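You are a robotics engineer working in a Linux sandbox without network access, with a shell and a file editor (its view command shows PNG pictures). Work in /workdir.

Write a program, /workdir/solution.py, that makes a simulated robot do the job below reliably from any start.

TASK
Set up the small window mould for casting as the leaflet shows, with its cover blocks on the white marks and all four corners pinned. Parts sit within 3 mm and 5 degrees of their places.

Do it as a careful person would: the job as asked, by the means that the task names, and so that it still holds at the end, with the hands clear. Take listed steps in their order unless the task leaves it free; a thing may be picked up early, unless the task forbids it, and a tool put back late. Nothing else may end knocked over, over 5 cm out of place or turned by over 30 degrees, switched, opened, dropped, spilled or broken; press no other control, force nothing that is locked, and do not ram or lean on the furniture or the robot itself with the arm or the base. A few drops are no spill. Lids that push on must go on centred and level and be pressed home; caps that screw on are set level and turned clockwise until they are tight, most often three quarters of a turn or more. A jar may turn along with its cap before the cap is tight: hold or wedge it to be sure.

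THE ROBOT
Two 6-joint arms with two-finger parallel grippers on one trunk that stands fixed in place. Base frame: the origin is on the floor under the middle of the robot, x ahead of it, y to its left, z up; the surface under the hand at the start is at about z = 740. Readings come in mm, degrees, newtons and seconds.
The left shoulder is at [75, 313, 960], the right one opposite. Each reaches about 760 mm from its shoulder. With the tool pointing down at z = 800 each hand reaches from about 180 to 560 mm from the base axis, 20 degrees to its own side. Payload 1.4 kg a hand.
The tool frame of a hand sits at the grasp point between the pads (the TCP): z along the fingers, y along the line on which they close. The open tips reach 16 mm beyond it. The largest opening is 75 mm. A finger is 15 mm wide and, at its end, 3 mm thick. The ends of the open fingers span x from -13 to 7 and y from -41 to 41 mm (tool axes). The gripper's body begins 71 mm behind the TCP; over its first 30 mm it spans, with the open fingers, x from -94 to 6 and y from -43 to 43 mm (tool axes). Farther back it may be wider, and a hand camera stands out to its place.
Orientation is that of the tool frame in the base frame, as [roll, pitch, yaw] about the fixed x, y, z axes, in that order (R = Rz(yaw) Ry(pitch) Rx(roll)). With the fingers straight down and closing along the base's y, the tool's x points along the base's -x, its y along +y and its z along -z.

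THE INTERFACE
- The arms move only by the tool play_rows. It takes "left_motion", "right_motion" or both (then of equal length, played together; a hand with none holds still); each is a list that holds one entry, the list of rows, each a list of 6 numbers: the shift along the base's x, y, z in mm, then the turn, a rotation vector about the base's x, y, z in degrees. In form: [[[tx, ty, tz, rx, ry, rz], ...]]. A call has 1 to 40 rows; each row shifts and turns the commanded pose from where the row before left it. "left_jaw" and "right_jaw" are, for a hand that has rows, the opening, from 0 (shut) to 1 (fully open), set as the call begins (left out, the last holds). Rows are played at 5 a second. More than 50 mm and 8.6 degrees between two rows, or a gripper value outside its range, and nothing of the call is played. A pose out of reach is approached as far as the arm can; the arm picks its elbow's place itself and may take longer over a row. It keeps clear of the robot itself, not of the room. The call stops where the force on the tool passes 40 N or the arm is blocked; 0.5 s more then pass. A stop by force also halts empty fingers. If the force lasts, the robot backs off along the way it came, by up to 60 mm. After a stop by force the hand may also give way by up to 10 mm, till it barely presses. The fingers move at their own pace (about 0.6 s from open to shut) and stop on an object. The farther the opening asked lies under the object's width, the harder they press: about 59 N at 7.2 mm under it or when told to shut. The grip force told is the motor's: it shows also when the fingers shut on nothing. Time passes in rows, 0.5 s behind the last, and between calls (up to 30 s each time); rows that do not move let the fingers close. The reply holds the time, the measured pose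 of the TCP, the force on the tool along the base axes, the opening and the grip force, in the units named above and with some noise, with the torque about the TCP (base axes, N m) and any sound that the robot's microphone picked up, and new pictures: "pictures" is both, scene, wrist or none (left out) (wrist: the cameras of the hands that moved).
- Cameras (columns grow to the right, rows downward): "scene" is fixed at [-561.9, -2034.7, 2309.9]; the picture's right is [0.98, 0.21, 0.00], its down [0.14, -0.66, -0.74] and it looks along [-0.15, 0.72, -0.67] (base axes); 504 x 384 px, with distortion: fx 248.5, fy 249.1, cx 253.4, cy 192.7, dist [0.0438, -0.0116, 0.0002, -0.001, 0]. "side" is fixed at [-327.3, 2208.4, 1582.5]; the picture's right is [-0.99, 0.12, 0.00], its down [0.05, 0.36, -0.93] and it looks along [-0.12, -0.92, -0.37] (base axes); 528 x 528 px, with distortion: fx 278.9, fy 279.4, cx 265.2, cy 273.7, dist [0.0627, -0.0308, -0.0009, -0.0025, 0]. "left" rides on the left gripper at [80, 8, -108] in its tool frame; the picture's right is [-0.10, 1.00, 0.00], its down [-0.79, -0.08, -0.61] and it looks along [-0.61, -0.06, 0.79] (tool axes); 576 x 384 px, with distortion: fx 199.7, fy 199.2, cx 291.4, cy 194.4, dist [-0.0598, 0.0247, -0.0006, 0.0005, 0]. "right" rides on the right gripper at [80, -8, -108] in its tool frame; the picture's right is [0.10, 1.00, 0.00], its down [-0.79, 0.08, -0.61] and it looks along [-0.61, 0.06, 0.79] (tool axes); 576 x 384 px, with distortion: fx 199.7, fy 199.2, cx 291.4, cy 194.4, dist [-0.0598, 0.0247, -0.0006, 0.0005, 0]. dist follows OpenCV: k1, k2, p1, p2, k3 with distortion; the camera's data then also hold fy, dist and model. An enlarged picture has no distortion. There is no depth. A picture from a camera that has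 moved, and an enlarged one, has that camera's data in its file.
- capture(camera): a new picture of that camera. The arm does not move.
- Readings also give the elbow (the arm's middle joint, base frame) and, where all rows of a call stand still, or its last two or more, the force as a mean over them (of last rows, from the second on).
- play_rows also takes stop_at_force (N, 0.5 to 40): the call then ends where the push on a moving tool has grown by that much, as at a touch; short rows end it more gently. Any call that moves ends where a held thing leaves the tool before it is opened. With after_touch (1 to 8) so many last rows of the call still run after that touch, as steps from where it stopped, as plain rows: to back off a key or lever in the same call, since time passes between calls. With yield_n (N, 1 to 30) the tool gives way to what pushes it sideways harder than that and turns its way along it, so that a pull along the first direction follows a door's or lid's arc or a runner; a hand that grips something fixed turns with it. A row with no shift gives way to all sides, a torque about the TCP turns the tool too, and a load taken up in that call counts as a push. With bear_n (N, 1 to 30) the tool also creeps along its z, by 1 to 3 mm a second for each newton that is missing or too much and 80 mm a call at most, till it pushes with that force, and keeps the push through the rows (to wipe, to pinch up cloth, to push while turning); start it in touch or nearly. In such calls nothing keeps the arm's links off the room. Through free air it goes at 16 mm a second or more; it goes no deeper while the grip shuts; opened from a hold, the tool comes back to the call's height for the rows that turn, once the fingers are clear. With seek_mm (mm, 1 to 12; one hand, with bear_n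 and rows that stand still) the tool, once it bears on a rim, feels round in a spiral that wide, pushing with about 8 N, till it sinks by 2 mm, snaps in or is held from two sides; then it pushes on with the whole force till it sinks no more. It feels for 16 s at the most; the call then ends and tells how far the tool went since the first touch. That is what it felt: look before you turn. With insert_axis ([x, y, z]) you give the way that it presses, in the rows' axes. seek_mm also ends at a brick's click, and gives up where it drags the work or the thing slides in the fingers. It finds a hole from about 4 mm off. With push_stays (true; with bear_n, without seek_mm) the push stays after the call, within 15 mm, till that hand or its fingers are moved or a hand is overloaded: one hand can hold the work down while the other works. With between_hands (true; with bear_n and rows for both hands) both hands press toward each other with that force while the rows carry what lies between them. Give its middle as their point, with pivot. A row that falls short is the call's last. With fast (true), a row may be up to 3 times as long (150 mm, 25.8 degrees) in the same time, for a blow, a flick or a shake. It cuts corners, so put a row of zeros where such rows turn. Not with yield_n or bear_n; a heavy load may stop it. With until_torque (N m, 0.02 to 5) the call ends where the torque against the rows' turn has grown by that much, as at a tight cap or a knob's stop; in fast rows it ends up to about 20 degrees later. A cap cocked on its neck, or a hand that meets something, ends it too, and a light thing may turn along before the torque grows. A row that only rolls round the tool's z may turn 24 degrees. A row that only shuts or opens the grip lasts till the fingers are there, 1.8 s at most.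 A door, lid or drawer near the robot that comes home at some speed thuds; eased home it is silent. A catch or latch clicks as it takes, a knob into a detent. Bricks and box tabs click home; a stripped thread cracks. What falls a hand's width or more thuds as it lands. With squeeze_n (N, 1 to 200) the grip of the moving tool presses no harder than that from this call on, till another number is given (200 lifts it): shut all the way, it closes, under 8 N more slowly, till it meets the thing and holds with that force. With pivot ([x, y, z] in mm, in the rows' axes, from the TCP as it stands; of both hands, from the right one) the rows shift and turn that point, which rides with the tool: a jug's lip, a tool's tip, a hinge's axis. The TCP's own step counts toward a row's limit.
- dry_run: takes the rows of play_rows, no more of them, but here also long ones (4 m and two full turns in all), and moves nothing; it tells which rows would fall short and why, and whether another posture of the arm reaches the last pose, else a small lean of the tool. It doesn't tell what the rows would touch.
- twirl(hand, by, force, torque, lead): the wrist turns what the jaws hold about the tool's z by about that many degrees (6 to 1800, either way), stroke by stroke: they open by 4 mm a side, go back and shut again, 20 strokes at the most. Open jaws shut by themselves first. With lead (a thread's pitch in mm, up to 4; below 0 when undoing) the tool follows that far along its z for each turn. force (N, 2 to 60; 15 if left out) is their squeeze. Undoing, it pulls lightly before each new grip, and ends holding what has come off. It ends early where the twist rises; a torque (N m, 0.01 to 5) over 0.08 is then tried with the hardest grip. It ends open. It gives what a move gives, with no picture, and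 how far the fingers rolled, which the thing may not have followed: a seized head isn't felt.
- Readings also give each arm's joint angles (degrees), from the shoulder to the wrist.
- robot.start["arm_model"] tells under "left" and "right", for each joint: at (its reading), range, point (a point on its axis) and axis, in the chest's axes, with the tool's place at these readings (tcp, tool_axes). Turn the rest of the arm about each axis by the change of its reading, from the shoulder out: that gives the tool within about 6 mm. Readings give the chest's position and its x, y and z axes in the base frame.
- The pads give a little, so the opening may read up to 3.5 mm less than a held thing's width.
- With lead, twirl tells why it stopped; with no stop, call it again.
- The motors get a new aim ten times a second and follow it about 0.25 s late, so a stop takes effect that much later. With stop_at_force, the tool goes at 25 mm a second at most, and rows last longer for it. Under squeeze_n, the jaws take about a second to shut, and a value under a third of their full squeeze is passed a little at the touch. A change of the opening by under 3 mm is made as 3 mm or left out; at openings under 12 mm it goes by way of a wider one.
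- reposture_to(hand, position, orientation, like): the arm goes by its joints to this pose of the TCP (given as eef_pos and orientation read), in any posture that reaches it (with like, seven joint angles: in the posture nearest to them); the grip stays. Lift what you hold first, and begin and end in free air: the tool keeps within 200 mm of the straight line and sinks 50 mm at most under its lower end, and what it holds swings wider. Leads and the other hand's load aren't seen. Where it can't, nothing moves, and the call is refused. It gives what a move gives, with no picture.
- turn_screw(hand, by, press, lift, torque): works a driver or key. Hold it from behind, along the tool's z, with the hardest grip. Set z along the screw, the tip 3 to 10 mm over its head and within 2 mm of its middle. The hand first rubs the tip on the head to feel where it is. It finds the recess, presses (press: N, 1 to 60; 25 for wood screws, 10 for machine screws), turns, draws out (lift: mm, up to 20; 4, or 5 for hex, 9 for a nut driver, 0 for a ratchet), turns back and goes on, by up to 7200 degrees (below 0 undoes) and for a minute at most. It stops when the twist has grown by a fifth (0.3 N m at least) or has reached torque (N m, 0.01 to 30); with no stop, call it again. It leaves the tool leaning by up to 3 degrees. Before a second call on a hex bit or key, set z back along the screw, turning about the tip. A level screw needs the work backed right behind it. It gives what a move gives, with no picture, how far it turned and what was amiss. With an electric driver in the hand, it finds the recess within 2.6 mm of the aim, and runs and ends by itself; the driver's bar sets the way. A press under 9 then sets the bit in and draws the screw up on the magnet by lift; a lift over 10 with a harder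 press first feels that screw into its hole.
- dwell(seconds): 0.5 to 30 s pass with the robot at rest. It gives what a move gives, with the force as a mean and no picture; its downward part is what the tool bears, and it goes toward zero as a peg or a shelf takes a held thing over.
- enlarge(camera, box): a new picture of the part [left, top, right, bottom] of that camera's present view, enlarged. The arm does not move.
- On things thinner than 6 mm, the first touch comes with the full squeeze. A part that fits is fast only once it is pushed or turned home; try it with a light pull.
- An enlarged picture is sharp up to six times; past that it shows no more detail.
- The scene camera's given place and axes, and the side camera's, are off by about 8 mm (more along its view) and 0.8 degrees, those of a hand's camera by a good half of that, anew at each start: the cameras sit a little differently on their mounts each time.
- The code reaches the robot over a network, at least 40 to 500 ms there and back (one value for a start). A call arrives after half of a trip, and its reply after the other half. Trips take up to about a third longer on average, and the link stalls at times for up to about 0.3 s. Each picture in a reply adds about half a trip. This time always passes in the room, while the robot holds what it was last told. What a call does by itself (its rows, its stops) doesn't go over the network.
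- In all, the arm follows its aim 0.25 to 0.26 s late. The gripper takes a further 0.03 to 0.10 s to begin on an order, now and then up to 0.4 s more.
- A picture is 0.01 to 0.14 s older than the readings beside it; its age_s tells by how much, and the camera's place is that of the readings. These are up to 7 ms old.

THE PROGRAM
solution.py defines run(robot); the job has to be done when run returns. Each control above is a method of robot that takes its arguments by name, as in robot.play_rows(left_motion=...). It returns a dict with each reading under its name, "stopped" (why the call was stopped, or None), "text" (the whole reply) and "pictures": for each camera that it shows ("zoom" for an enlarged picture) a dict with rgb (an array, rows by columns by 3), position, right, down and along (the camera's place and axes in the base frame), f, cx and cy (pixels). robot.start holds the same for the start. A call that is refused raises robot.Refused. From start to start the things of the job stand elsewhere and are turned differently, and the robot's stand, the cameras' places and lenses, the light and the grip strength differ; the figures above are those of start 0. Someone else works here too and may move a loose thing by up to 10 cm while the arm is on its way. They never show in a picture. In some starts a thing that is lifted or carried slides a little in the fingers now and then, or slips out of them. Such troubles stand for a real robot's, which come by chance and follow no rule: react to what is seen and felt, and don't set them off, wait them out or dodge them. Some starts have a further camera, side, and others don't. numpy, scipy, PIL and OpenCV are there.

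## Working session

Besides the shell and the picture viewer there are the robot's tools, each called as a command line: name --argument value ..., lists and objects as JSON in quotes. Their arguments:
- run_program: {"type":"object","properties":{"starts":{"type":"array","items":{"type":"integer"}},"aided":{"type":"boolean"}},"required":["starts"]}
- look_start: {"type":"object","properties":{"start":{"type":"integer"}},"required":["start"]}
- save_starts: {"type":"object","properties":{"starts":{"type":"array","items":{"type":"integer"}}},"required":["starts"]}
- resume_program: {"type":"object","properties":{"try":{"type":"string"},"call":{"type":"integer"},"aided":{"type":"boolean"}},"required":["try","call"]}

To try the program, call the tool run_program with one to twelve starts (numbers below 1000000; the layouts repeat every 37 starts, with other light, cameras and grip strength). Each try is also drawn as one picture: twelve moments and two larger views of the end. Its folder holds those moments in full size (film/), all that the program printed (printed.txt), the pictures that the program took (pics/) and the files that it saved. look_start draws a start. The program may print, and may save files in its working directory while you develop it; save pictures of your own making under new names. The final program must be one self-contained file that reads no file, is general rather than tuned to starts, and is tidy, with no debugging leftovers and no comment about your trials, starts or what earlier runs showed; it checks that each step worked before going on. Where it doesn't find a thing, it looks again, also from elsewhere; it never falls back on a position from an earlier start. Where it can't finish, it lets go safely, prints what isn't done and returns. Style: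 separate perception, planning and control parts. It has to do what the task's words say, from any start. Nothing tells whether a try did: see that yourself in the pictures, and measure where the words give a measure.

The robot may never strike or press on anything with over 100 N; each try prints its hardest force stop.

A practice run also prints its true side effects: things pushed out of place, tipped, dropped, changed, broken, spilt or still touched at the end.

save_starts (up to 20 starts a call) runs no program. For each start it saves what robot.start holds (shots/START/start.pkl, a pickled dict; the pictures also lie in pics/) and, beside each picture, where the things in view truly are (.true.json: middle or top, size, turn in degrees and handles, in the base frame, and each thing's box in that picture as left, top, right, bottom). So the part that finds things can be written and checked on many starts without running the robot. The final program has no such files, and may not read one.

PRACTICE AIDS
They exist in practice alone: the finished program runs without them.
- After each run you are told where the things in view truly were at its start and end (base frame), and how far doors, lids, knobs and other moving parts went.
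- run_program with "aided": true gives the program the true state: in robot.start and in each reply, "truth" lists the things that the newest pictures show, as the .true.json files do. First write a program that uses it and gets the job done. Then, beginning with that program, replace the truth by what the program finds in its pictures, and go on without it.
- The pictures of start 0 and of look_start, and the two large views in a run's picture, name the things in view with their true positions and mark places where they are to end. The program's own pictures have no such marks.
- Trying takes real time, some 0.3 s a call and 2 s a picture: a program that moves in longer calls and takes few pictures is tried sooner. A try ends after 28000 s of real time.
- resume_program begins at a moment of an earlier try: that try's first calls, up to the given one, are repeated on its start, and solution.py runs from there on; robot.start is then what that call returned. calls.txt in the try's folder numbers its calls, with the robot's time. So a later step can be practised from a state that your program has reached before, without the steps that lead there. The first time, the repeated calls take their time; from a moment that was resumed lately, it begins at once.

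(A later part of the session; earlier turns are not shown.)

```bash
cd /workdir && cat src/i_plan.py
```

```text
# ============================================================================ planning: grasps and moves

Move = collections.namedtuple('Move', 'risk hand thing grasp start end entry goal stroke onward', defaults=[None, None])
Move.__doc__ = """A hand takes a thing from pose start to pose end, which it first meets at the height `entry`.

If there is a stroke, the thing then goes on along the bench.
If there is an onward Move, the end is in the air and the other hand takes over there.
"""
Stroke = collections.namedtuple('Stroke', 'motion pushed')
Stroke.__doc__ = """A held thing's level motion in the world, and the thing that it pushes along if it serves as a rake."""
Stand = collections.namedtuple('Stand', 'pose entry goal stroke risks symmetry')
Stand.__doc__ = """A pose in which a thing is or could be, and for each hand and grasp its risk and the symmetry to use."""

LEAD = 35.0         # the empty hand comes and goes this far along its fingers
HOVER = 12.0        # a held thing is measured this high above where it first meets the mould
MOVE_RISK = 3.0     # what any move counts, on the scale of the risks below
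TIP_CORNERS = np.array([(6, 0, 15.5, 1), (-6.5, 0, 15.5, 1)])
HAND_CORNERS = np.array([(x, y, z, 1) for x, wide, z in ((-94, 43, -68), (-92, 43, -52), (102, 10, -113)) for y in (wide, -wide)])


def clears(kind, grasp):
    """Whether the open hand stays clear of the thing itself."""
    balls = hand_balls(grasp.width + JAW_PLAY)
    return (kind.shape.distance(carry(grasp.tool, balls[:, :3])) - balls[:, 3]).min() > 2


@functools.cache
def usable_grasps(kind, handles=False):
    return [grasp for grasp in kind.grasps + kind.handles * handles if clears(kind, grasp)]


def tip_heights(tools, widths):
    """The height of the lowest corner of the open fingertips."""
    return (tools[..., 2, :] @ TIP_CORNERS.T).min(-1) - np.abs(tools[..., 2, 1]) * (widths / 2 + 2.5)


def tool_risks(hand, room, kg, tools, widths, rise, slop=0.0):
    """The risk of bringing the hand to each tool pose, opened for the width, and lifting a load from there.

    A fingertip may just brush the table, and other things by `slop` mm. Tilted jaws get little hold of what lies on the table.
    Without a room, this is a quick and hopeful estimate from the arm's reach.
    """
    lowest = np.minimum(tip_heights(tools, widths) + 2, (tools[:, 2] @ HAND_CORNERS.T).min(1)) - TABLE
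    index, risks = np.flatnonzero((tools[:, 2, 2] < -0.35) & (lowest > 1)), np.full(len(tools), np.inf)
    tools, widths, tight = tools[index], widths[index], np.exp(-lowest[index] / 1.8)
    spare, leeway = hand.model.slack(hand.model.rough_joints(tools)) + 1, np.full(len(tools), 24.0)
    for poses in (tools, tools @ shift(z=-LEAD), moved(tools, rise * Z)) if room else ():
        for width in np.unique(widths):
            some = np.flatnonzero((spare > 1.5) & (tight < 0.65) & (widths == width))
            if len(some):
                qs = hand.model.joints(poses[some])
                sag = gravity_torques(qs, [(5, kg, FLANGE[:3, 3])]) / hand.STIFFNESS
                spare[some] = np.minimum.reduce([spare[some], hand.model.slack(qs), slack(qs - sag) + 1])
                balls = hand_balls(width + JAW_PLAY)
                tight[some] += np.exp(-np.maximum(room.gaps(poses[some], balls, cap=12, floor=False) + slop, 0) / 1.8)
                leeway[some] = np.minimum.reduce([leeway[some], *(body_gaps(hand.side, q, balls, 24) for q in (qs, qs - sag))])
    risk = 4 * tight + 3 * np.exp(-np.maximum(spare, 0) / 3) + 6 * np.exp(-np.maximum(leeway, 0) / 4)
    risk += 1 + tools[:, 2, 2] + 8 * tools[:, 2, 1] ** 2 * (lowest[index] < 9)
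    risks[index] = np.where((spare > 1.5) & (tight < 0.65) & (leeway > -1), risk, np.inf)
    return risks


def nips(thing, hand, room, slop, count=20):
    """The best rough grasps of a small thing where it lies: askew, with tilted jaws, or by its near edge."""
    kind, grasps, tools = thing.kind, [], []
    corners, middle = carry(thing.pose, kind.painted.corners), carry(thing.pose, kind.middle)
    heading = np.degrees(np.arctan2(*(middle - hand.model.shoulder_place)[1::-1]))
    for yaw, lean, spin, short in itertools.product((0, 9, -9, 20, -20, 40, -40, 65, -65, 90, -90), (0, 20, 38, 48, 53, 56, 58, 60, 62),
                                                    (0, 15, -15, 30, -30, 42, -42, 55, -55), (0, 3, 6)):
        R = tool_turn(heading + yaw, lean) @ rot('z', spin)
        across = (corners - middle) @ R[:, 1]
        width = 2 * round(np.ptp(across) / 2)
        tool = frame(R, middle + R[:, 1] * (across.min() + across.max()) / 2) @ shift(0.5, 0, -12.5 - short)
        raised = max(corners[:, 2].min() - tip_heights(tool, width), 0)
        tools.append(shift(z=raised) @ tool)
        grasps.append(Grasp(inv(thing.pose) @ tools[-1], width, True, 3.5 + width / 10 + short / 2.5 + raised / 2))
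    risks = tool_risks(hand, room, kind.kg, np.array(tools), np.array([grasp.width for grasp in grasps]), HOVER, slop)
    order = np.argsort(risks + [grasp.cost for grasp in grasps])[:np.isfinite(risks).sum()]
    return list(itertools.islice((grasps[i] for i in order if clears(kind, grasps[i])), count))


def free_places(kind, rest, room, is_bare, rng, count):
    """Random poses in which a thing could be set down to rest so, on the bench or on the mould's plate."""
    rest, found = shift(*-carry(rest, kind.centre)[:2]) @ rest, []
    for _ in range(count // 25 + 1):
        places = rng.uniform((-130 if kind.small else -190, -520), (370, 520), (1000, 2))
        yaws = np.where(rng.uniform(size=1000) < 0.5, rng.uniform(0, 360, 1000), 90 * rng.integers(4, size=1000))
        poses = np.array([flat(*place, 0, yaw) @ rest for place, yaw in zip(places, yaws)])
        feet = (poses[:, :2, :3] @ kind.outline.T + poses[:, :2, 3:]).transpose(0, 2, 1)
        on_plate = (np.abs(feet) < PLATE - 4).all((1, 2))
        poses[~on_plate, 2, 3] += TABLE
        free = room.gaps(moved(poses, 12 * Z), held_balls(kind, IDENTITY), cap=13) > 11.5
        found += list(poses[free & (on_plate | (is_bare(feet).mean(1) > 0.8))])
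        if len(found) >= count:
            break
    return found[:count]


def entry_of(thing):
    """How far a thing has to rise to come clear of what it rests in."""
    if is_standing_pin(thing):
        return PIN.entry
    in_mould = any(norm(thing.centre - carry(goal, thing.kind.centre)) < 20 for goal in thing.kind.goals)
    return thing.kind.entry if in_mould else 6.0


def obstacle_over(thing, others, lowest):
    """One of the others that the thing would meet on rising straight up, from `lowest` mm above its pose on."""
    for rise, other in itertools.product(np.arange(lowest, entry_of(thing) + HOVER, 6), others):
        if other is not thing and other.centre[2] > thing.centre[2] + lowest - 25 * (lowest == 0):
            least = 5 if lowest == 0 and other.goal is None else 0.5
            if distances_between(Thing(thing.kind, shift(z=rise) @ thing.pose), other).min() < least:
                return other
    return None


def least_risky(moves):
    return min((move for move in moves if move and np.isfinite(move.risk)), key=lambda move: move.risk, default=None)


class Transport:
    """The ways in which the hands could take one thing from where it is to other Stands.

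    Grasps like those of the shunned Moves count as riskier.
    """

    def __init__(self, scout, thing, shunned=(), slop=0, nipping=False, grasps=None):
        self.scout, self.thing, self.hands, self.slop = scout, thing, scout.hands, slop
        self.rooms = [scout.room(hand, thing, PARKED) for hand in self.hands]
        self.grasps = grasps or usable_grasps(thing.kind) + [
            grasp for hand, room in zip(self.hands, self.rooms) if nipping for grasp in nips(thing, hand, room, slop)]
        self.tools, self.widths, self.rough, costs = (np.array(column) for column in zip(*self.grasps))
        failures = np.zeros((2, len(costs)))
        for move in (move for move in shunned if move.thing.kind is thing.kind):
            alike = norm(self.tools[:, :3, :3] - move.grasp.tool[:3, :3], axis=(1, 2)) < 0.3
            failures[self.hands.index(move.hand)] += np.where(alike, 1, 0.3)
        self.costs = MOVE_RISK + costs + 1.5 * failures ** 1.5
        self.start = self.stand(thing.pose, entry_of(thing))

    @property
    def awkwardness(self):
        """The least risk of picking the thing up."""
        return (self.start.risks + self.costs).min() - MOVE_RISK

    def stand(self, pose, entry, goal=None, chosen=True, rooms=None, stroke=None):
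        kind = self.thing.kind
        chosen = np.broadcast_to(chosen & ~(self.rough & (goal is not None)), self.costs.shape)
        risks = np.where(chosen, 0, np.inf)[:, None].repeat(len(kind.symmetries), 1)
        for place in [pose] if stroke is None else [pose, *way(pose, stroke.motion @ pose, pace=60)]:
            tools = place @ kind.symmetries[:, None] @ self.tools
            for row, hand, room in zip(risks, self.hands, rooms or self.rooms):
                some = np.nonzero(np.isfinite(row))
                found = tool_risks(hand, room, kind.kg, tools[some], self.widths[some[1]], entry + HOVER, self.slop * (place is self.thing.pose))
                row[some] = np.maximum(row[some], found)
        return Stand(pose, entry, goal, stroke, risks.min(1), risks.argmin(1))

    def move(self, start, end):
        """The least risky Move from Stand to Stand."""
        risks = start.risks + end.risks + self.costs
        h, g = np.unravel_index(np.argmin(risks), risks.shape)
        poses = (stand.pose @ self.thing.kind.symmetries[stand.symmetry[h, g]] for stand in (start, end))
        return Move(risks[h, g], self.hands[h], self.thing, self.grasps[g], *poses, end.entry, end.goal, end.stroke)

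    def by_way_of(self, spots, start, end, chosen, direct):
        """The first Move on the safest way from Stand to Stand, on which the thing may be set down at spots and taken anew.

        Spots are rated hopefully until they come to lie on the best way. Returns None if there is no way.
        """
        stands = [self.stand(*spot, chosen=chosen, rooms=(None, None)) for spot in spots] + [end]
        risks = np.array([stand.risks for stand in stands])
        toll = np.array([norm(pose[:2, 3]) / 400 + (entry == 0) for pose, entry in spots])
        unchecked, last = np.r_[np.ones(len(spots), bool), False], len(spots)
        for count in range(200 if spots else 0):
            left = np.r_[np.full(last, np.inf), 0]
            for _ in range(4):
                onward = (risks + left[:, None, None]).min(0) + self.costs
                left[:-1] = (risks[:-1] + onward).min((1, 2)) + toll + unchecked[:-1] * count / 8
            totals = (start.risks + self.costs + risks).min((1, 2)) + left
            chain = [np.argmin(totals if direct else totals[:-1])]
            if not np.isfinite(totals[chain[0]]):
                return None
            while chain[-1] != last:
                chain.append(np.argmin((risks[chain[-1]] + self.costs + risks).min((1, 2)) + left))
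            if not unchecked[chain].any():
                return self.move(start, stands[chain[0]])._replace(risk=totals[chain[0]])
            for k in (k for k in chain if unchecked[k]):
                stands[k] = self.stand(*spots[k], chosen=chosen)
                risks[k], unchecked[k] = stands[k].risks, False
        return None

    def roundabout(self, start, goal, direct=True, aside=False):
        """The first Move on a way to the goal that leads over other places, or None. `aside` keeps these off the plate."""
        kind, scout, end = self.thing.kind, self.scout, self.stand(goal, self.thing.kind.entry, goal)
        if np.isinf(start.risks.min() + end.risks.min()):
            return None
        spots = [(other, kind.entry) for other in scout.open_goals(kind) if other is not goal and kind.shape.endless and not aside]
        for rests, chosen in ((kind.rests[:1], np.isfinite(start.risks) | np.isfinite(end.risks)), (kind.rests, True)):
            for rest in rests:
                places = free_places(kind, rest, self.rooms[0], scout.is_bare, scout.rng, 500 // len(rests))
                spots += [(pose, 0.0) for pose in places if not aside or (np.abs(pose[:2, 3]) > PLATE).any()]
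            move = self.by_way_of(spots, start, end, chosen, direct and not aside)
            if move:
                return move
        return None

    def handover(self, goal):
        """A Move in which one hand lifts and turns a toppled thing, for the other to take it and stand it up; or None."""
        rng, kind, offers = self.scout.rng, self.thing.kind, []
        leaves_room = (self.widths < 30) | (np.abs(self.tools[:, 0, 3]) > 30)
        for place, yaw, roll in rng.uniform(((-90, -90, 140), (0, 0, 0), (20, 20, 20)), ((120, 90, 220), (360,) * 3, (70,) * 3), (600, 3, 3)):
            pose = frame(rot('z', yaw[0]) @ rot('x', np.copysign(roll[0], self.thing.pose[2, 1])), place)
            air = self.stand(pose, 0.0, rooms=(None, None))
            giving, taking = (self.start.risks + air.risks + self.costs)[:, leaves_room].min(1), (air.risks + self.costs)[:, ~self.rough].min(1)
            offers += [(giving[h] + taking[1 - h], h, pose) for h in (0, 1)]
        for risk, h, pose in sorted(offers, key=lambda offer: offer[0])[:12]:
            giver, gives = self.hands[h], (np.arange(2) == h)[:, None]
            lift = self.move(self.start, self.stand(pose, 0.0, chosen=gives & leaves_room))
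            if np.isfinite(lift.risk):
                beside = self.scout.room(self.hands[1 - h], self.thing, giver.model.joints(lift.end @ lift.grasp.tool), max(lift.grasp.width, 10))
                air = self.stand(pose, 0.0, chosen=~gives & ~self.rough, rooms=(beside, beside))
                onward = self.roundabout(air, goal, direct=False)
                if onward:
                    return lift._replace(onward=onward)
        return None

    def lay_out(self):
        """A Move that takes a toppled thing to the open bench, where it comes to lie on its back; or None."""
        scout, kind, moves = self.scout, self.thing.kind, []
        for rest in kind.lies[1:4] if np.isfinite(self.start.risks).any() else ():
            for pose in free_places(kind, rest, self.rooms[0], scout.is_bare, scout.rng, 30):
                move = self.move(self.start, self.stand(pose, 0.0, chosen=np.isfinite(self.start.risks)))
                if np.isfinite(move.risk):
                    lying = self.stand(pose @ inv(rest) @ kind.lies[1], 6.0)
                    moves.append(move._replace(risk=move.risk + (lying.risks + self.costs).min()))
        return least_risky(moves)


# ============================================================================ planning: what is out of reach

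def remoteness(scout, place):
    """A risk that grows with how far out a place is."""
    return max(min(norm((place - hand.model.shoulder_place)[:2]) for hand in scout.hands) - 600, 0) / 20
< truncated lines 244-264 >
... 2 * turn)) / 150))
    return least_risky(moves)


class Raking:
    """Plans how a rod, held as a rake, draws in a small thing that would be hard to pick up once it is due."""

    HARD, HOPELESS = 5.3, 9.0
    GAP = 11.0      # the rod comes down this far behind the thing
    NOTCHES = [(flat(x, y, 22.3), BAR.entry) for x in (0, -30) for y in (66, 22, -22, -66)]

    def __init__(self, scout, thing):
        earlier = STEPS[:STEPS.index(thing.kind)]
        self.scout, self.thing, self.later = scout, thing, copy.copy(scout)
        self.later.things = [t for t in scout.things if t.kind not in (*earlier, thing.kind)]
        self.later.things += [Thing(kind, goal) for kind in earlier for goal in kind.goals]
        self.inward = min((hand.model.shoulder_place - thing.centre for hand in scout.hands), key=norm)
        hard = self.HARD if remoteness(scout, thing.centre) else self.HOPELESS
        self.needed = not is_standing_pin(thing) and self.awkwardness(thing.pose) >= hard

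    def awkwardness(self, pose):
        return min(Transport(self.later, Thing(self.thing.kind, pose)).awkwardness, self.HOPELESS)

    def burden(self, pose, room):
        """How bad it is to have the thing at this pose: hard to pick up, far out, and then also barred from coming nearer."""
        awkwardness, far = self.awkwardness(pose), remoteness(self.scout, carry(pose, self.thing.kind.centre))
        ways = (shift(*turn_towards(self.inward) @ rot('z', slant) @ X * 90) for slant in (0, 25, -25))
        barred = awkwardness > self.HARD and not any(slides_freely(self.thing.kind, room, pose, motion, 8) for motion in ways)
        return awkwardness + (5 * (awkwardness - self.HARD) if barred else far)

    def random_stroke(self, rng):
        """A pose in which a rod has its low end behind the thing, a Stroke from there, and the risk of passing the thing by.

        In a narrow place only a steep rod gets behind the thing, and it keeps it for a short way only.
        A pin that points at the rod is hooked: the rod bears on its shank and draws it by the head.
        """
        middle = carry(self.thing.pose, self.thing.kind.middle)
        side, (slant, overshoot, steepness, length) = rng.choice((1, -1)), rng.uniform((5, 8, 0.12, 35), (120, 40, 1, 160))
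        slope, risk = steepness * 11 / (overshoot + 6), steepness ** 3
        if rng.uniform() < 0.3:
            slant, overshoot, length = rng.uniform((-30, 3, 40), (60, 8, 60))
            slope, risk = 7 / overshoot, 2
        push, outward = (turn_towards(self.inward) @ rot('z', side * slant) @ np.diag([1, side, 1])).T[:2]
        rear = ((carry(self.thing.pose, self.thing.kind.outline) - middle) @ push).min()
        if self.thing.kind is PIN and self.thing.pose[:3, 2] @ push > 0.88:
            overshoot = rng.uniform(16, 55)
            rear, slope, risk = -8, np.tan(8.5 / overshoot), 25 / overshoot
        tip = (middle + outward * overshoot + push * (rear - self.GAP - 3)) * (1, 1, 0) + Z * (TABLE + 3)
        pose = frame(turn_towards(outward) @ rot('y', np.degrees(np.arctan(slope))), tip) @ shift(x=-135)
        return pose, Stroke(shift(*length * push), self.thing), risk + 3 * np.exp((10 - overshoot) / 8)

    def outcomes(self, rod_pose, stroke):
        """Likely poses of the thing after a stroke, which turns a block square to the rod."""
        thing, travel = self.thing, stroke.motion[:3, 3]
        push, lengthwise = unit(travel), thing.pose[:3, np.ptp(thing.kind.outline, axis=0).argmax()]
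        if thing.kind is PIN and lean_of(thing.pose) < 135:
            return [self.rolled(rod_pose, travel, rot('z', veer) @ lengthwise) for veer in (0, 12, -12)]
        rear, turn = (carry(thing.pose, thing.kind.outline) @ push).min(), wrap(yaw_of(turn_towards(push) @ turn_towards(lengthwise).T), 90)
        poses = [nudged(thing.pose, thing.centre, (0, 0, 0, 0, 0, by)) for by in (turn, turn - 90 * np.sign(turn))]
        return [moved(pose, travel + push * (rear - self.GAP - (carry(pose, thing.kind.outline) @ push).min())) for pose in poses]

    def rolled(self, rod_pose, travel, axis):
        """A lying pin rolls square to its axis, until it passes the rod's end or under the rod. Pushed endwise, it slides."""
        pin, push, outward = self.thing, unit(travel), turn_towards(rod_pose[:3, 0]) @ X
        course = axis if abs(axis @ push) > 0.955 else np.cross(Z, axis)
        course = course * np.sign(course @ push)
        overshoot = (carry(rod_pose, (135, 0, 0)) - carry(pin.pose, PIN.middle)) @ outward
        sideways = overshoot + 8 if course @ outward > 0 else 15 / -rod_pose[2, 0] - overshoot
        return moved(pin.pose, course / max(course @ push / (norm(travel) - self.GAP), abs(course @ outward) / max(sideways, 10)))

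    def plan(self, rod, shunned):
        """The best stroke with this rod, or a Move that first lays the rod out for the other hand; None if nothing helps."""
        scout, thing, offers = self.scout, self.thing, []
        ways = Transport(scout, rod, shunned, grasps=usable_grasps(ROD, handles=True))
        room = Room([(t.pose, t.kind.boxes) for t in scout.things if t not in (rod, thing)])
        now, rng, strokes = self.burden(thing.pose, room), np.random.default_rng(len(shunned)), []
        nip = Transport(self.later, Thing(thing.kind, thing.pose), nipping=True).awkwardness
        now = min(now, nip) if nip < self.HOPELESS else now
        for pose, stroke, toll in (self.random_stroke(rng) for _ in range(1500)):
            if room.gaps(np.array([pose, *way(pose, stroke.motion @ pose, pace=15)]), held_balls(ROD, IDENTITY), 5, False).min() > 4:
                outcomes = self.outcomes(pose, stroke)
                places = [carry(after, thing.kind.centre) for after in outcomes]
                if all(slides_freely(thing.kind, room, thing.pose, shift(*place - thing.centre), 8) for place in places):
                    strokes.append((remoteness(scout, np.mean(places, axis=0)) + rng.uniform(0, 5), pose, stroke, toll, outcomes))
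        for _, pose, stroke, toll, outcomes in sorted(strokes, key=lambda entry: entry[0]):
            hopeful = len(offers) < 25 and np.isfinite(ways.stand(pose, 18, rooms=(None, None), stroke=stroke).risks)
            if np.any(hopeful) and (left := np.mean([self.burden(after, room) for after in outcomes])) < now - 1:
                end = ways.stand(pose, 18, None, hopeful, stroke=stroke)
                offers += [end._replace(risks=end.risks + 2 * left + toll)] * int(np.isfinite(end.risks).any())
        best = sorted(offers, key=lambda end: (end.risks + ways.costs).min())[:4]
        return least_risky([ways.move(ways.start, end) for end in offers] + [ways.by_way_of(self.NOTCHES, ways.start, end, True, False) for end in best])


# ============================================================================ planning: what to do next

class Planner:
    """Chooses the next Move in the room that a Scout keeps."""

    def __init__(self, scout):
        self.scout, self.shunned, self.unrakable = scout, [], []

    def next_rake(self, due, only=None):
        """A Move towards raking in what lies too far out, or None. Blocks are raked when their turn comes, pins before the rods go in."""
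        scout, kind = self.scout, {BLOCK: BLOCK, ROD: PIN}.get(due)
        rakings = [Raking(scout, thing) for thing in scout.all_of(kind) if thing.goal is None and thing not in self.unrakable]
        if kind is PIN or all(raking.needed for raking in rakings):
            rods = [t for t in scout.all_of(ROD) if t is only] or [t for t in scout.all_of(ROD) if t.goal is None]
            for raking in sorted((raking for raking in rakings if raking.needed), key=lambda raking: remoteness(scout, raking.thing.centre)):
                move = least_risky(raking.plan(rod, self.shunned) for rod in rods)
                if move:
                    return move
                self.unrakable.append(raking.thing)
        return None

    def next_move(self, kind, only=None):
        """A Move towards filling the goals of a kind, or None. It is a Move with the thing `only`, if that serves."""
        return self.next_rake(kind, only) or self.next_transport(kind, only)

    def next_transport(self, kind, only):
        """A Move that brings a thing nearer to a goal of its kind, or takes away what is in the way; or None.

        Only if nothing else helps may the fingers brush what lies beside the thing.
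        """
        goals, loose = self.scout.open_goals(kind), [t for t in self.scout.all_of(kind) if t.goal is None]
        others = [t for t in self.scout.things if t.kind in STEPS and (t.goal is None or STEPS.index(t.kind) > STEPS.index(kind))]
        blocking = [t for t in (obstacle_over(Thing(kind, goal), others, 0) for goal in goals) if t]
        uncovered = [t for t in loose if obstacle_over(t, others, 3) is None]
        due = [t for t in loose if t is only] or blocking or [t for t in loose if any(t.bound_for is goal for goal in goals)]
        thing = (due or uncovered or loose)[0]
        for _ in range(3):
            cover = obstacle_over(thing, others, 3)
            thing, due = (cover, [cover]) if cover else (thing, due)
        free = [goal for goal in goals if obstacle_over(Thing(kind, goal), [t for t in others if t is not thing], 0) is None]
        for slop in (0, 3, 7):
            if thing.kind is not kind or not free:
                move = self.detour(thing, thing.kind.goals[0] if thing.goal is None else thing.goal, slop, aside=True)
            else:
                move = (due and self.towards([thing], [goal for goal in free if goal is thing.bound_for], slop)
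                        or due and self.towards([thing], free, slop) or self.towards(uncovered, free, slop))
            if move:
                return move
        return None

    def towards(self, things, goals, slop):
        """The next Move that one of the things makes towards one of the goals: the hardest goal first, if all can be filled."""
        easy, options = 2 * MOVE_RISK + 2, []
        for thing in things if goals else ():
            ways = Transport(self.scout, thing, self.shunned, slop)
            options.append([(ways.move(ways.start, ways.stand(goal, thing.kind.entry, goal)), ways.awkwardness) for goal in goals])
        direct = [min(column, key=lambda option: (min(option[0].risk, easy), option[1]))[0] for column in zip(*options)]
        for move in sorted(direct, key=lambda move: move.risk * (1 if len(things) < len(goals) else -1)):
            best = move if move.risk <= easy else self.detour(move.thing, move.goal, slop)
            if best:
                move.thing.bound_for = move.goal
                return best
        return None

    def detour(self, thing, goal, slop, aside=False):
        """The first Move on any way to the goal, or None."""
        ways = Transport(self.scout, thing, self.shunned, slop)
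        if thing.kind.small and not is_standing_pin(thing) and ways.awkwardness > 6:
            ways = Transport(self.scout, thing, self.shunned, slop, nipping=True)
        move = ways.roundabout(ways.start, goal, aside=aside)
        if move is None and thing.kind in WALLS and lean_of(thing.pose) > 20:
            ways = Transport(self.scout, thing, self.shunned, slop, grasps=usable_grasps(thing.kind, handles=True))
            return ways.handover(goal) or ways.lay_out()
        if thing.kind is FRAME and not aside and not slop and thing.centre[2] < 7 and (move is None or move.risk > 12):
            return least_risky([move, plan_drag(self.scout, thing, goal, self.shunned)])
        return move

    def retreat(self, hand, width, origin):
        """A Move that rids the hand of what it holds, best at the pose `origin` if that is given; or None."""
        scout, thing, kind = self.scout, hand.held, hand.held.kind
        ways = Transport(scout, thing, grasps=[Grasp(inv(hand.grip), width, True, 0)])
        spots = [] if origin is None else [(-3, origin, entry_of(Thing(kind, origin)))]
        for rest in kind.lies:
            places = free_places(kind, rest, ways.rooms[0], scout.is_bare, scout.rng, 150)
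            spots += [(rise, moved(pose, rise * Z), 0.0) for pose in places for rise in (0, 7)]
        spots += [(0, *notch) for notch in Raking.NOTCHES if kind is ROD and not any(bar.goal is not None for bar in scout.all_of(BAR))]
        h, moves = scout.hands.index(hand), []
        chosen = (np.arange(2) == h)[:, None]
        hopes = [toll + ways.stand(pose, entry, None, chosen, (None, None)).risks.min() + norm(pose[:3, 3] - thing.centre) / 300
                 for toll, pose, entry in spots]
        for i in np.argsort(hopes)[:30]:
            _, pose, entry = spots[i]
            end = ways.stand(pose, entry, None, chosen)
            pose = pose @ kind.symmetries[end.symmetry[h, 0]]
            moves.append(Move(hopes[i] + end.risks.min(), hand, thing, ways.grasps[0], thing.pose, pose, entry, None))
        return least_risky(moves)


def drift(thing, point):
    """How far, sideways, a part in the mould has a point of it from where its goal would have it."""
    return (carry(thing.pose @ inv(thing.goal), point) - point) * (1, 1, 0)


def way_in(move, things):
    """The poses through which a held thing goes down into its place, from the one at which it is measured.

    Long walls lean on their dowels from inside, which leaves the most room between them. A short wall
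    has a millimetre to spare, so it dips one end in first and feels along to the long wall with it.
    """
    kind, end = move.thing.kind, move.end
    walls = {k: [t for t in things if t.kind is k and t.goal is not None] for k in WALLS}
    top = shift(z=move.entry + HOVER)
    if move.goal is None:
        return np.array([top @ end, end])
    if kind is LONG_WALL:
        return np.array([top @ end, shift(z=6) @ end, end @ shift(y=1.2)])
    if kind is SHORT_WALL:
        end = shift(*np.mean([drift(wall, end[:3, 3]) for wall in walls[LONG_WALL]], axis=0)) @ end
        dips = [(-3, 65, 3), (-3, 50, 3), (1.5, 50, 3), (2.5, 50, 3), (2, 44, 0.5), (0, 38, 0), (0, 0, 0)]
        return np.array([end @ frame(rot('y', tilt), (x, 0, z)) for x, z, tilt in dips])
    if kind is PIN:
        wall = min(walls[SHORT_WALL], key=lambda wall: norm(wall.centre - end[:3, 3]))
        end = shift(*drift(wall, end[:3, 3])) @ end
    return np.array([top @ end, end])


def way_along(move, grip):
    """The tool poses of a rake's stroke: from above, down until the rod's end bears on the bench, along, and off the thing."""
    level, motion = move.end @ inv(grip), move.stroke.motion
    lever = min(carry(move.end, ROD.outline), key=lambda point: point[2]) - level[:3, 3]
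    dipped = stepped(level, np.r_[0, 0, 0, np.cross(Z, unit(lever)) * np.degrees(4 / norm(lever))])
    top, off = shift(z=move.entry + HOVER), moved(motion @ level, -4 * unit(motion[:3, 3]))
    return np.array([top @ level, dipped, motion @ dipped, off, top @ off])
```

```bash
cd /workdir && sed -n 236,270p src/i_plan.py && cat dev/rk.py && cat dev/ed.py && diff dev/src_051/i_plan.py src/i_plan.py; diff dev/src_051/c_parts.py src/c_parts.py
```

```text
        return least_risky(moves)


# ============================================================================ planning: what is out of reach

def remoteness(scout, place):
    """A risk that grows with how far out a place is."""
    return max(min(norm((place - hand.model.shoulder_place)[:2]) for hand in scout.hands) - 600, 0) / 20


def slides_freely(kind, room, pose, motion, gap):
    """Whether a thing can go along the bench and stay `gap` mm from the obstacles, or no nearer than it is at first."""
    gaps = room.gaps(np.array([pose, *way(pose, motion @ pose, pace=12)]), held_balls(kind, IDENTITY), cap=gap, floor=False)
    return gaps.min() > gaps[0] - 1 and gaps[-1] > gap - 1


def plan_drag(scout, thing, goal, shunned):
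    """A Move that drags a thing over the bench to where it can be lifted to its goal, or at least nearer; or None."""
    kind, moves = thing.kind, []
    lifts, drags = Transport(scout, thing, shunned), Transport(scout, thing, shunned, grasps=usable_grasps(kind, handles=True))
    end, start = lifts.stand(goal, kind.entry, goal), drags.stand(thing.pose, -HOVER)
    for x, y, turn in scout.rng.uniform((-130, -220, -45), (20, 220, 45), (3000, 3)) * scout.rng.uniform(0.2, 1, (3000, 1)):
        motion = shift(*thing.centre) @ flat(x, y, 0, turn) @ shift(*-thing.centre)
        if len(moves) < 150 and slides_freely(kind, lifts.rooms[0], thing.pose, motion, 10):
            move = drags.move(start._replace(risks=0), drags.stand(thing.pose, -HOVER, None, np.isfinite(start.risks), stroke=Stroke(motion, None)))
            if np.isfinite(move.risk):
                onward = lifts.move(lifts.stand(motion @ thing.pose, entry_of(thing)), end).risk
                hope = 14 + remoteness(scout, carry(motion, thing.centre))
                moves.append(move._replace(start=move.end, risk=move.risk + min(onward, hope) + norm((x, y, 2 * turn)) / 150))
    return least_risky(moves)


class Raking:
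    """Plans how a rod, held as a rake, draws in a small thing that would be hard to pick up once it is due."""

# offline raking / dragging on recorded first states
import sys; sys.path.insert(0,'dev')
from p1 import *
import top
ims=[]
def with_offset(J,z4):
    for h in J.hands if z4 is not None else ():
        M=h.model; r,t=M.anchor(); M.x=M.x.copy(); M.x[9]=z4; M.offset=(forward('right',M.MIDDLE)-forward('right',M.MIDDLE+M._bend(M.MIDDLE,0.0)*(0,0,1,1,1,1)))[:3,3]
        M.robot_place=shift(*t-M.anchor()[1])@M.robot_place
def place(J,k,n=9):
    for t,g in list(zip(J.all_of(k),k.goals))[:n]: t.pose=g; t.goal=g
def trial(J,r):
    line=f'{r} c={[round(h.model.offset[0]) for h in J.hands]}'; extra=[]; first=[Thing(t.kind,t.pose) for t in J.things]; P=Planner(J); K=os.environ.get('K','BFP')
    def rake(due,kind):
        nonlocal line
        for _ in range(8):
            t0=time.time(); m=P.next_rake(due)
            if m is None: break
            T=m.end@m.grasp.tool
            if m.stroke is None: m.thing.pose=m.end; line+=f'\n   rod {m.hand.side} to {m.end[:2,3]} r{m.risk:.0f} {time.time()-t0:.0f}s'; continue
            t=m.stroke.pushed; R=Raking(J,t); line+=f'\n   {kind.name} {t.centre[:2].round()} ax{t.pose[:2,2].round(1)} a{R.awkwardness(t.pose):.1f} nip{Transport(R.later,Thing(kind,t.pose),nipping=True).awkwardness:.1f} '
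            t.pose=R.outcomes(m.end,m.stroke)[0]; P.unrakable.clear()
            line+=f'{m.hand.side} r{m.risk:.0f} len{norm(m.stroke.motion[:3,3]):.0f} lean{180-lean_of(T):.0f} tilt{np.degrees(np.arcsin(abs(m.end[2,0]))):.0f} x{m.grasp.tool[0,3]:.0f} -> {t.centre[:2].round()} a{R.awkwardness(t.pose):.1f} {time.time()-t0:.0f}s'
            extra.extend([(Thing(m.thing.kind,m.end),(255,0,0)),(Thing(m.thing.kind,m.stroke.motion@m.end),(255,170,0)),(Thing(kind,t.pose),(0,160,0))])
        for t in P.unrakable:
            if t.kind is kind: line+=f'\n   {kind.name} {t.centre[:2].round()} a{Raking(J,t).awkwardness(t.pose):.1f} nip{Transport(Raking(J,t).later,Thing(kind,t.pose),nipping=True).awkwardness:.1f} NONE'
    for t,g in zip([t for t in J.all_of(BLOCK) if not Raking(J,t).needed],BLOCK.goals): t.pose=g; t.goal=g
    if 'B' in K: rake(BLOCK,BLOCK)
    place(J,BLOCK)
    if 'P' in K: rake(ROD,PIN)
    for k in (ROD,BAR): place(J,k)
    if 'F' in K:
      for i in range(3):
        t0=time.time(); m=Planner(J).next_move(FRAME)
        if i or m is None or m.goal is None or m.risk>9: line+='\n   frame '+('NONE' if m is None else f'{m.hand.side} r{m.risk:.1f} lean{180-lean_of(m.start@m.grasp.tool):.0f} '+('DRAG' if m.stroke else 'goal' if m.goal is not None else 'stage'))+f' {time.time()-t0:.0f}s'
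        if m is None or m.goal is not None: break
        m.thing.pose=m.stroke.motion@m.thing.pose if m.stroke else m.end; extra.append((Thing(FRAME,m.thing.pose),(0,0,255)))
    print(line,flush=True); return top.draw(first,extra,title=r)
if __name__=='__main__':
  for r in sys.argv[1:]:
    J=load_state(r,int(sorted(glob.glob(f'runs/{r}/state*'))[0][-8:-4])); with_offset(J,float(os.environ['Z']) if 'Z' in os.environ else None)
    ims.append(trial(J,r))
  grid(ims,2,os.environ.get('OUT','pics/mont.png'))
def path(f): return f if f.startswith('dev/') else 'src/'+f+('' if f.endswith('.py') else '.py')
def sub(f,a,b):
    f=path(f); s=open(f).read(); assert s.count(a)==1,(f,a[:80],s.count(a)); open(f,'w').write(s.replace(a,b))
def cut(f,a,b,new):
    f=path(f); s=open(f).read(); i=s.index(a); j=s.index(b,i) if b else len(s); open(f,'w').write(s[:i]+new+s[j:])
292c292
<         return awkwardness + (3 * (awkwardness - self.HARD) if barred else far)
---
>         return awkwardness + (5 * (awkwardness - self.HARD) if barred else far)
298c298
<         A pin that points at the rod is hooked: the rod comes down across its shank and draws it by the head.
---
>         A pin that points at the rod is hooked: the rod bears on its shank and draws it by the head.
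309,310c309,310
<             overshoot = rng.uniform(22, 70)
<             rear, slope, risk = -8, np.tan(12.8 / overshoot), 15 / overshoot
---
>             overshoot = rng.uniform(16, 55)
>             rear, slope, risk = -8, np.tan(8.5 / overshoot), 25 / overshoot
316c316
<         """Two likely poses of the thing after a stroke, which turns a block square to the rod."""
---
>         """Likely poses of the thing after a stroke, which turns a block square to the rod."""
320c320
<             return [self.rolled(rod_pose, travel, rot('z', veer) @ lengthwise) for veer in (10, -10)]
---
>             return [self.rolled(rod_pose, travel, rot('z', veer) @ lengthwise) for veer in (0, 12, -12)]
328c328,329
<         course = push if abs(axis @ push) > 0.96 else np.cross(Z, axis) * np.sign(np.cross(Z, axis) @ push)
---
>         course = axis if abs(axis @ push) > 0.955 else np.cross(Z, axis)
>         course = course * np.sign(course @ push)
346c347
<                     strokes.append((sum(remoteness(scout, place) for place in places), pose, stroke, toll, outcomes))
---
>                     strokes.append((remoteness(scout, np.mean(places, axis=0)) + rng.uniform(0, 5), pose, stroke, toll, outcomes))
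348c349
<             hopeful = len(offers) < 20 and np.isfinite(ways.stand(pose, 18, rooms=(None, None), stroke=stroke).risks)
---
>             hopeful = len(offers) < 25 and np.isfinite(ways.stand(pose, 18, rooms=(None, None), stroke=stroke).risks)
154c154,155
<     + [grasp for across in (Z, -Z) for grasp in pinches((0, 0, 22.85), across, X, 46, (11,), 3, rough=True)],
---
>     + [grasp for across in (Z, -Z) for grasp in pinches((0, 0, 22.85), across, X, 46, (11,), 3, rough=True)]
>     + pinches((0, 0, 14), Y, Z, 8, (10.5, 12.5), 2.5, range(-120, 121, 10), rough=True),
```

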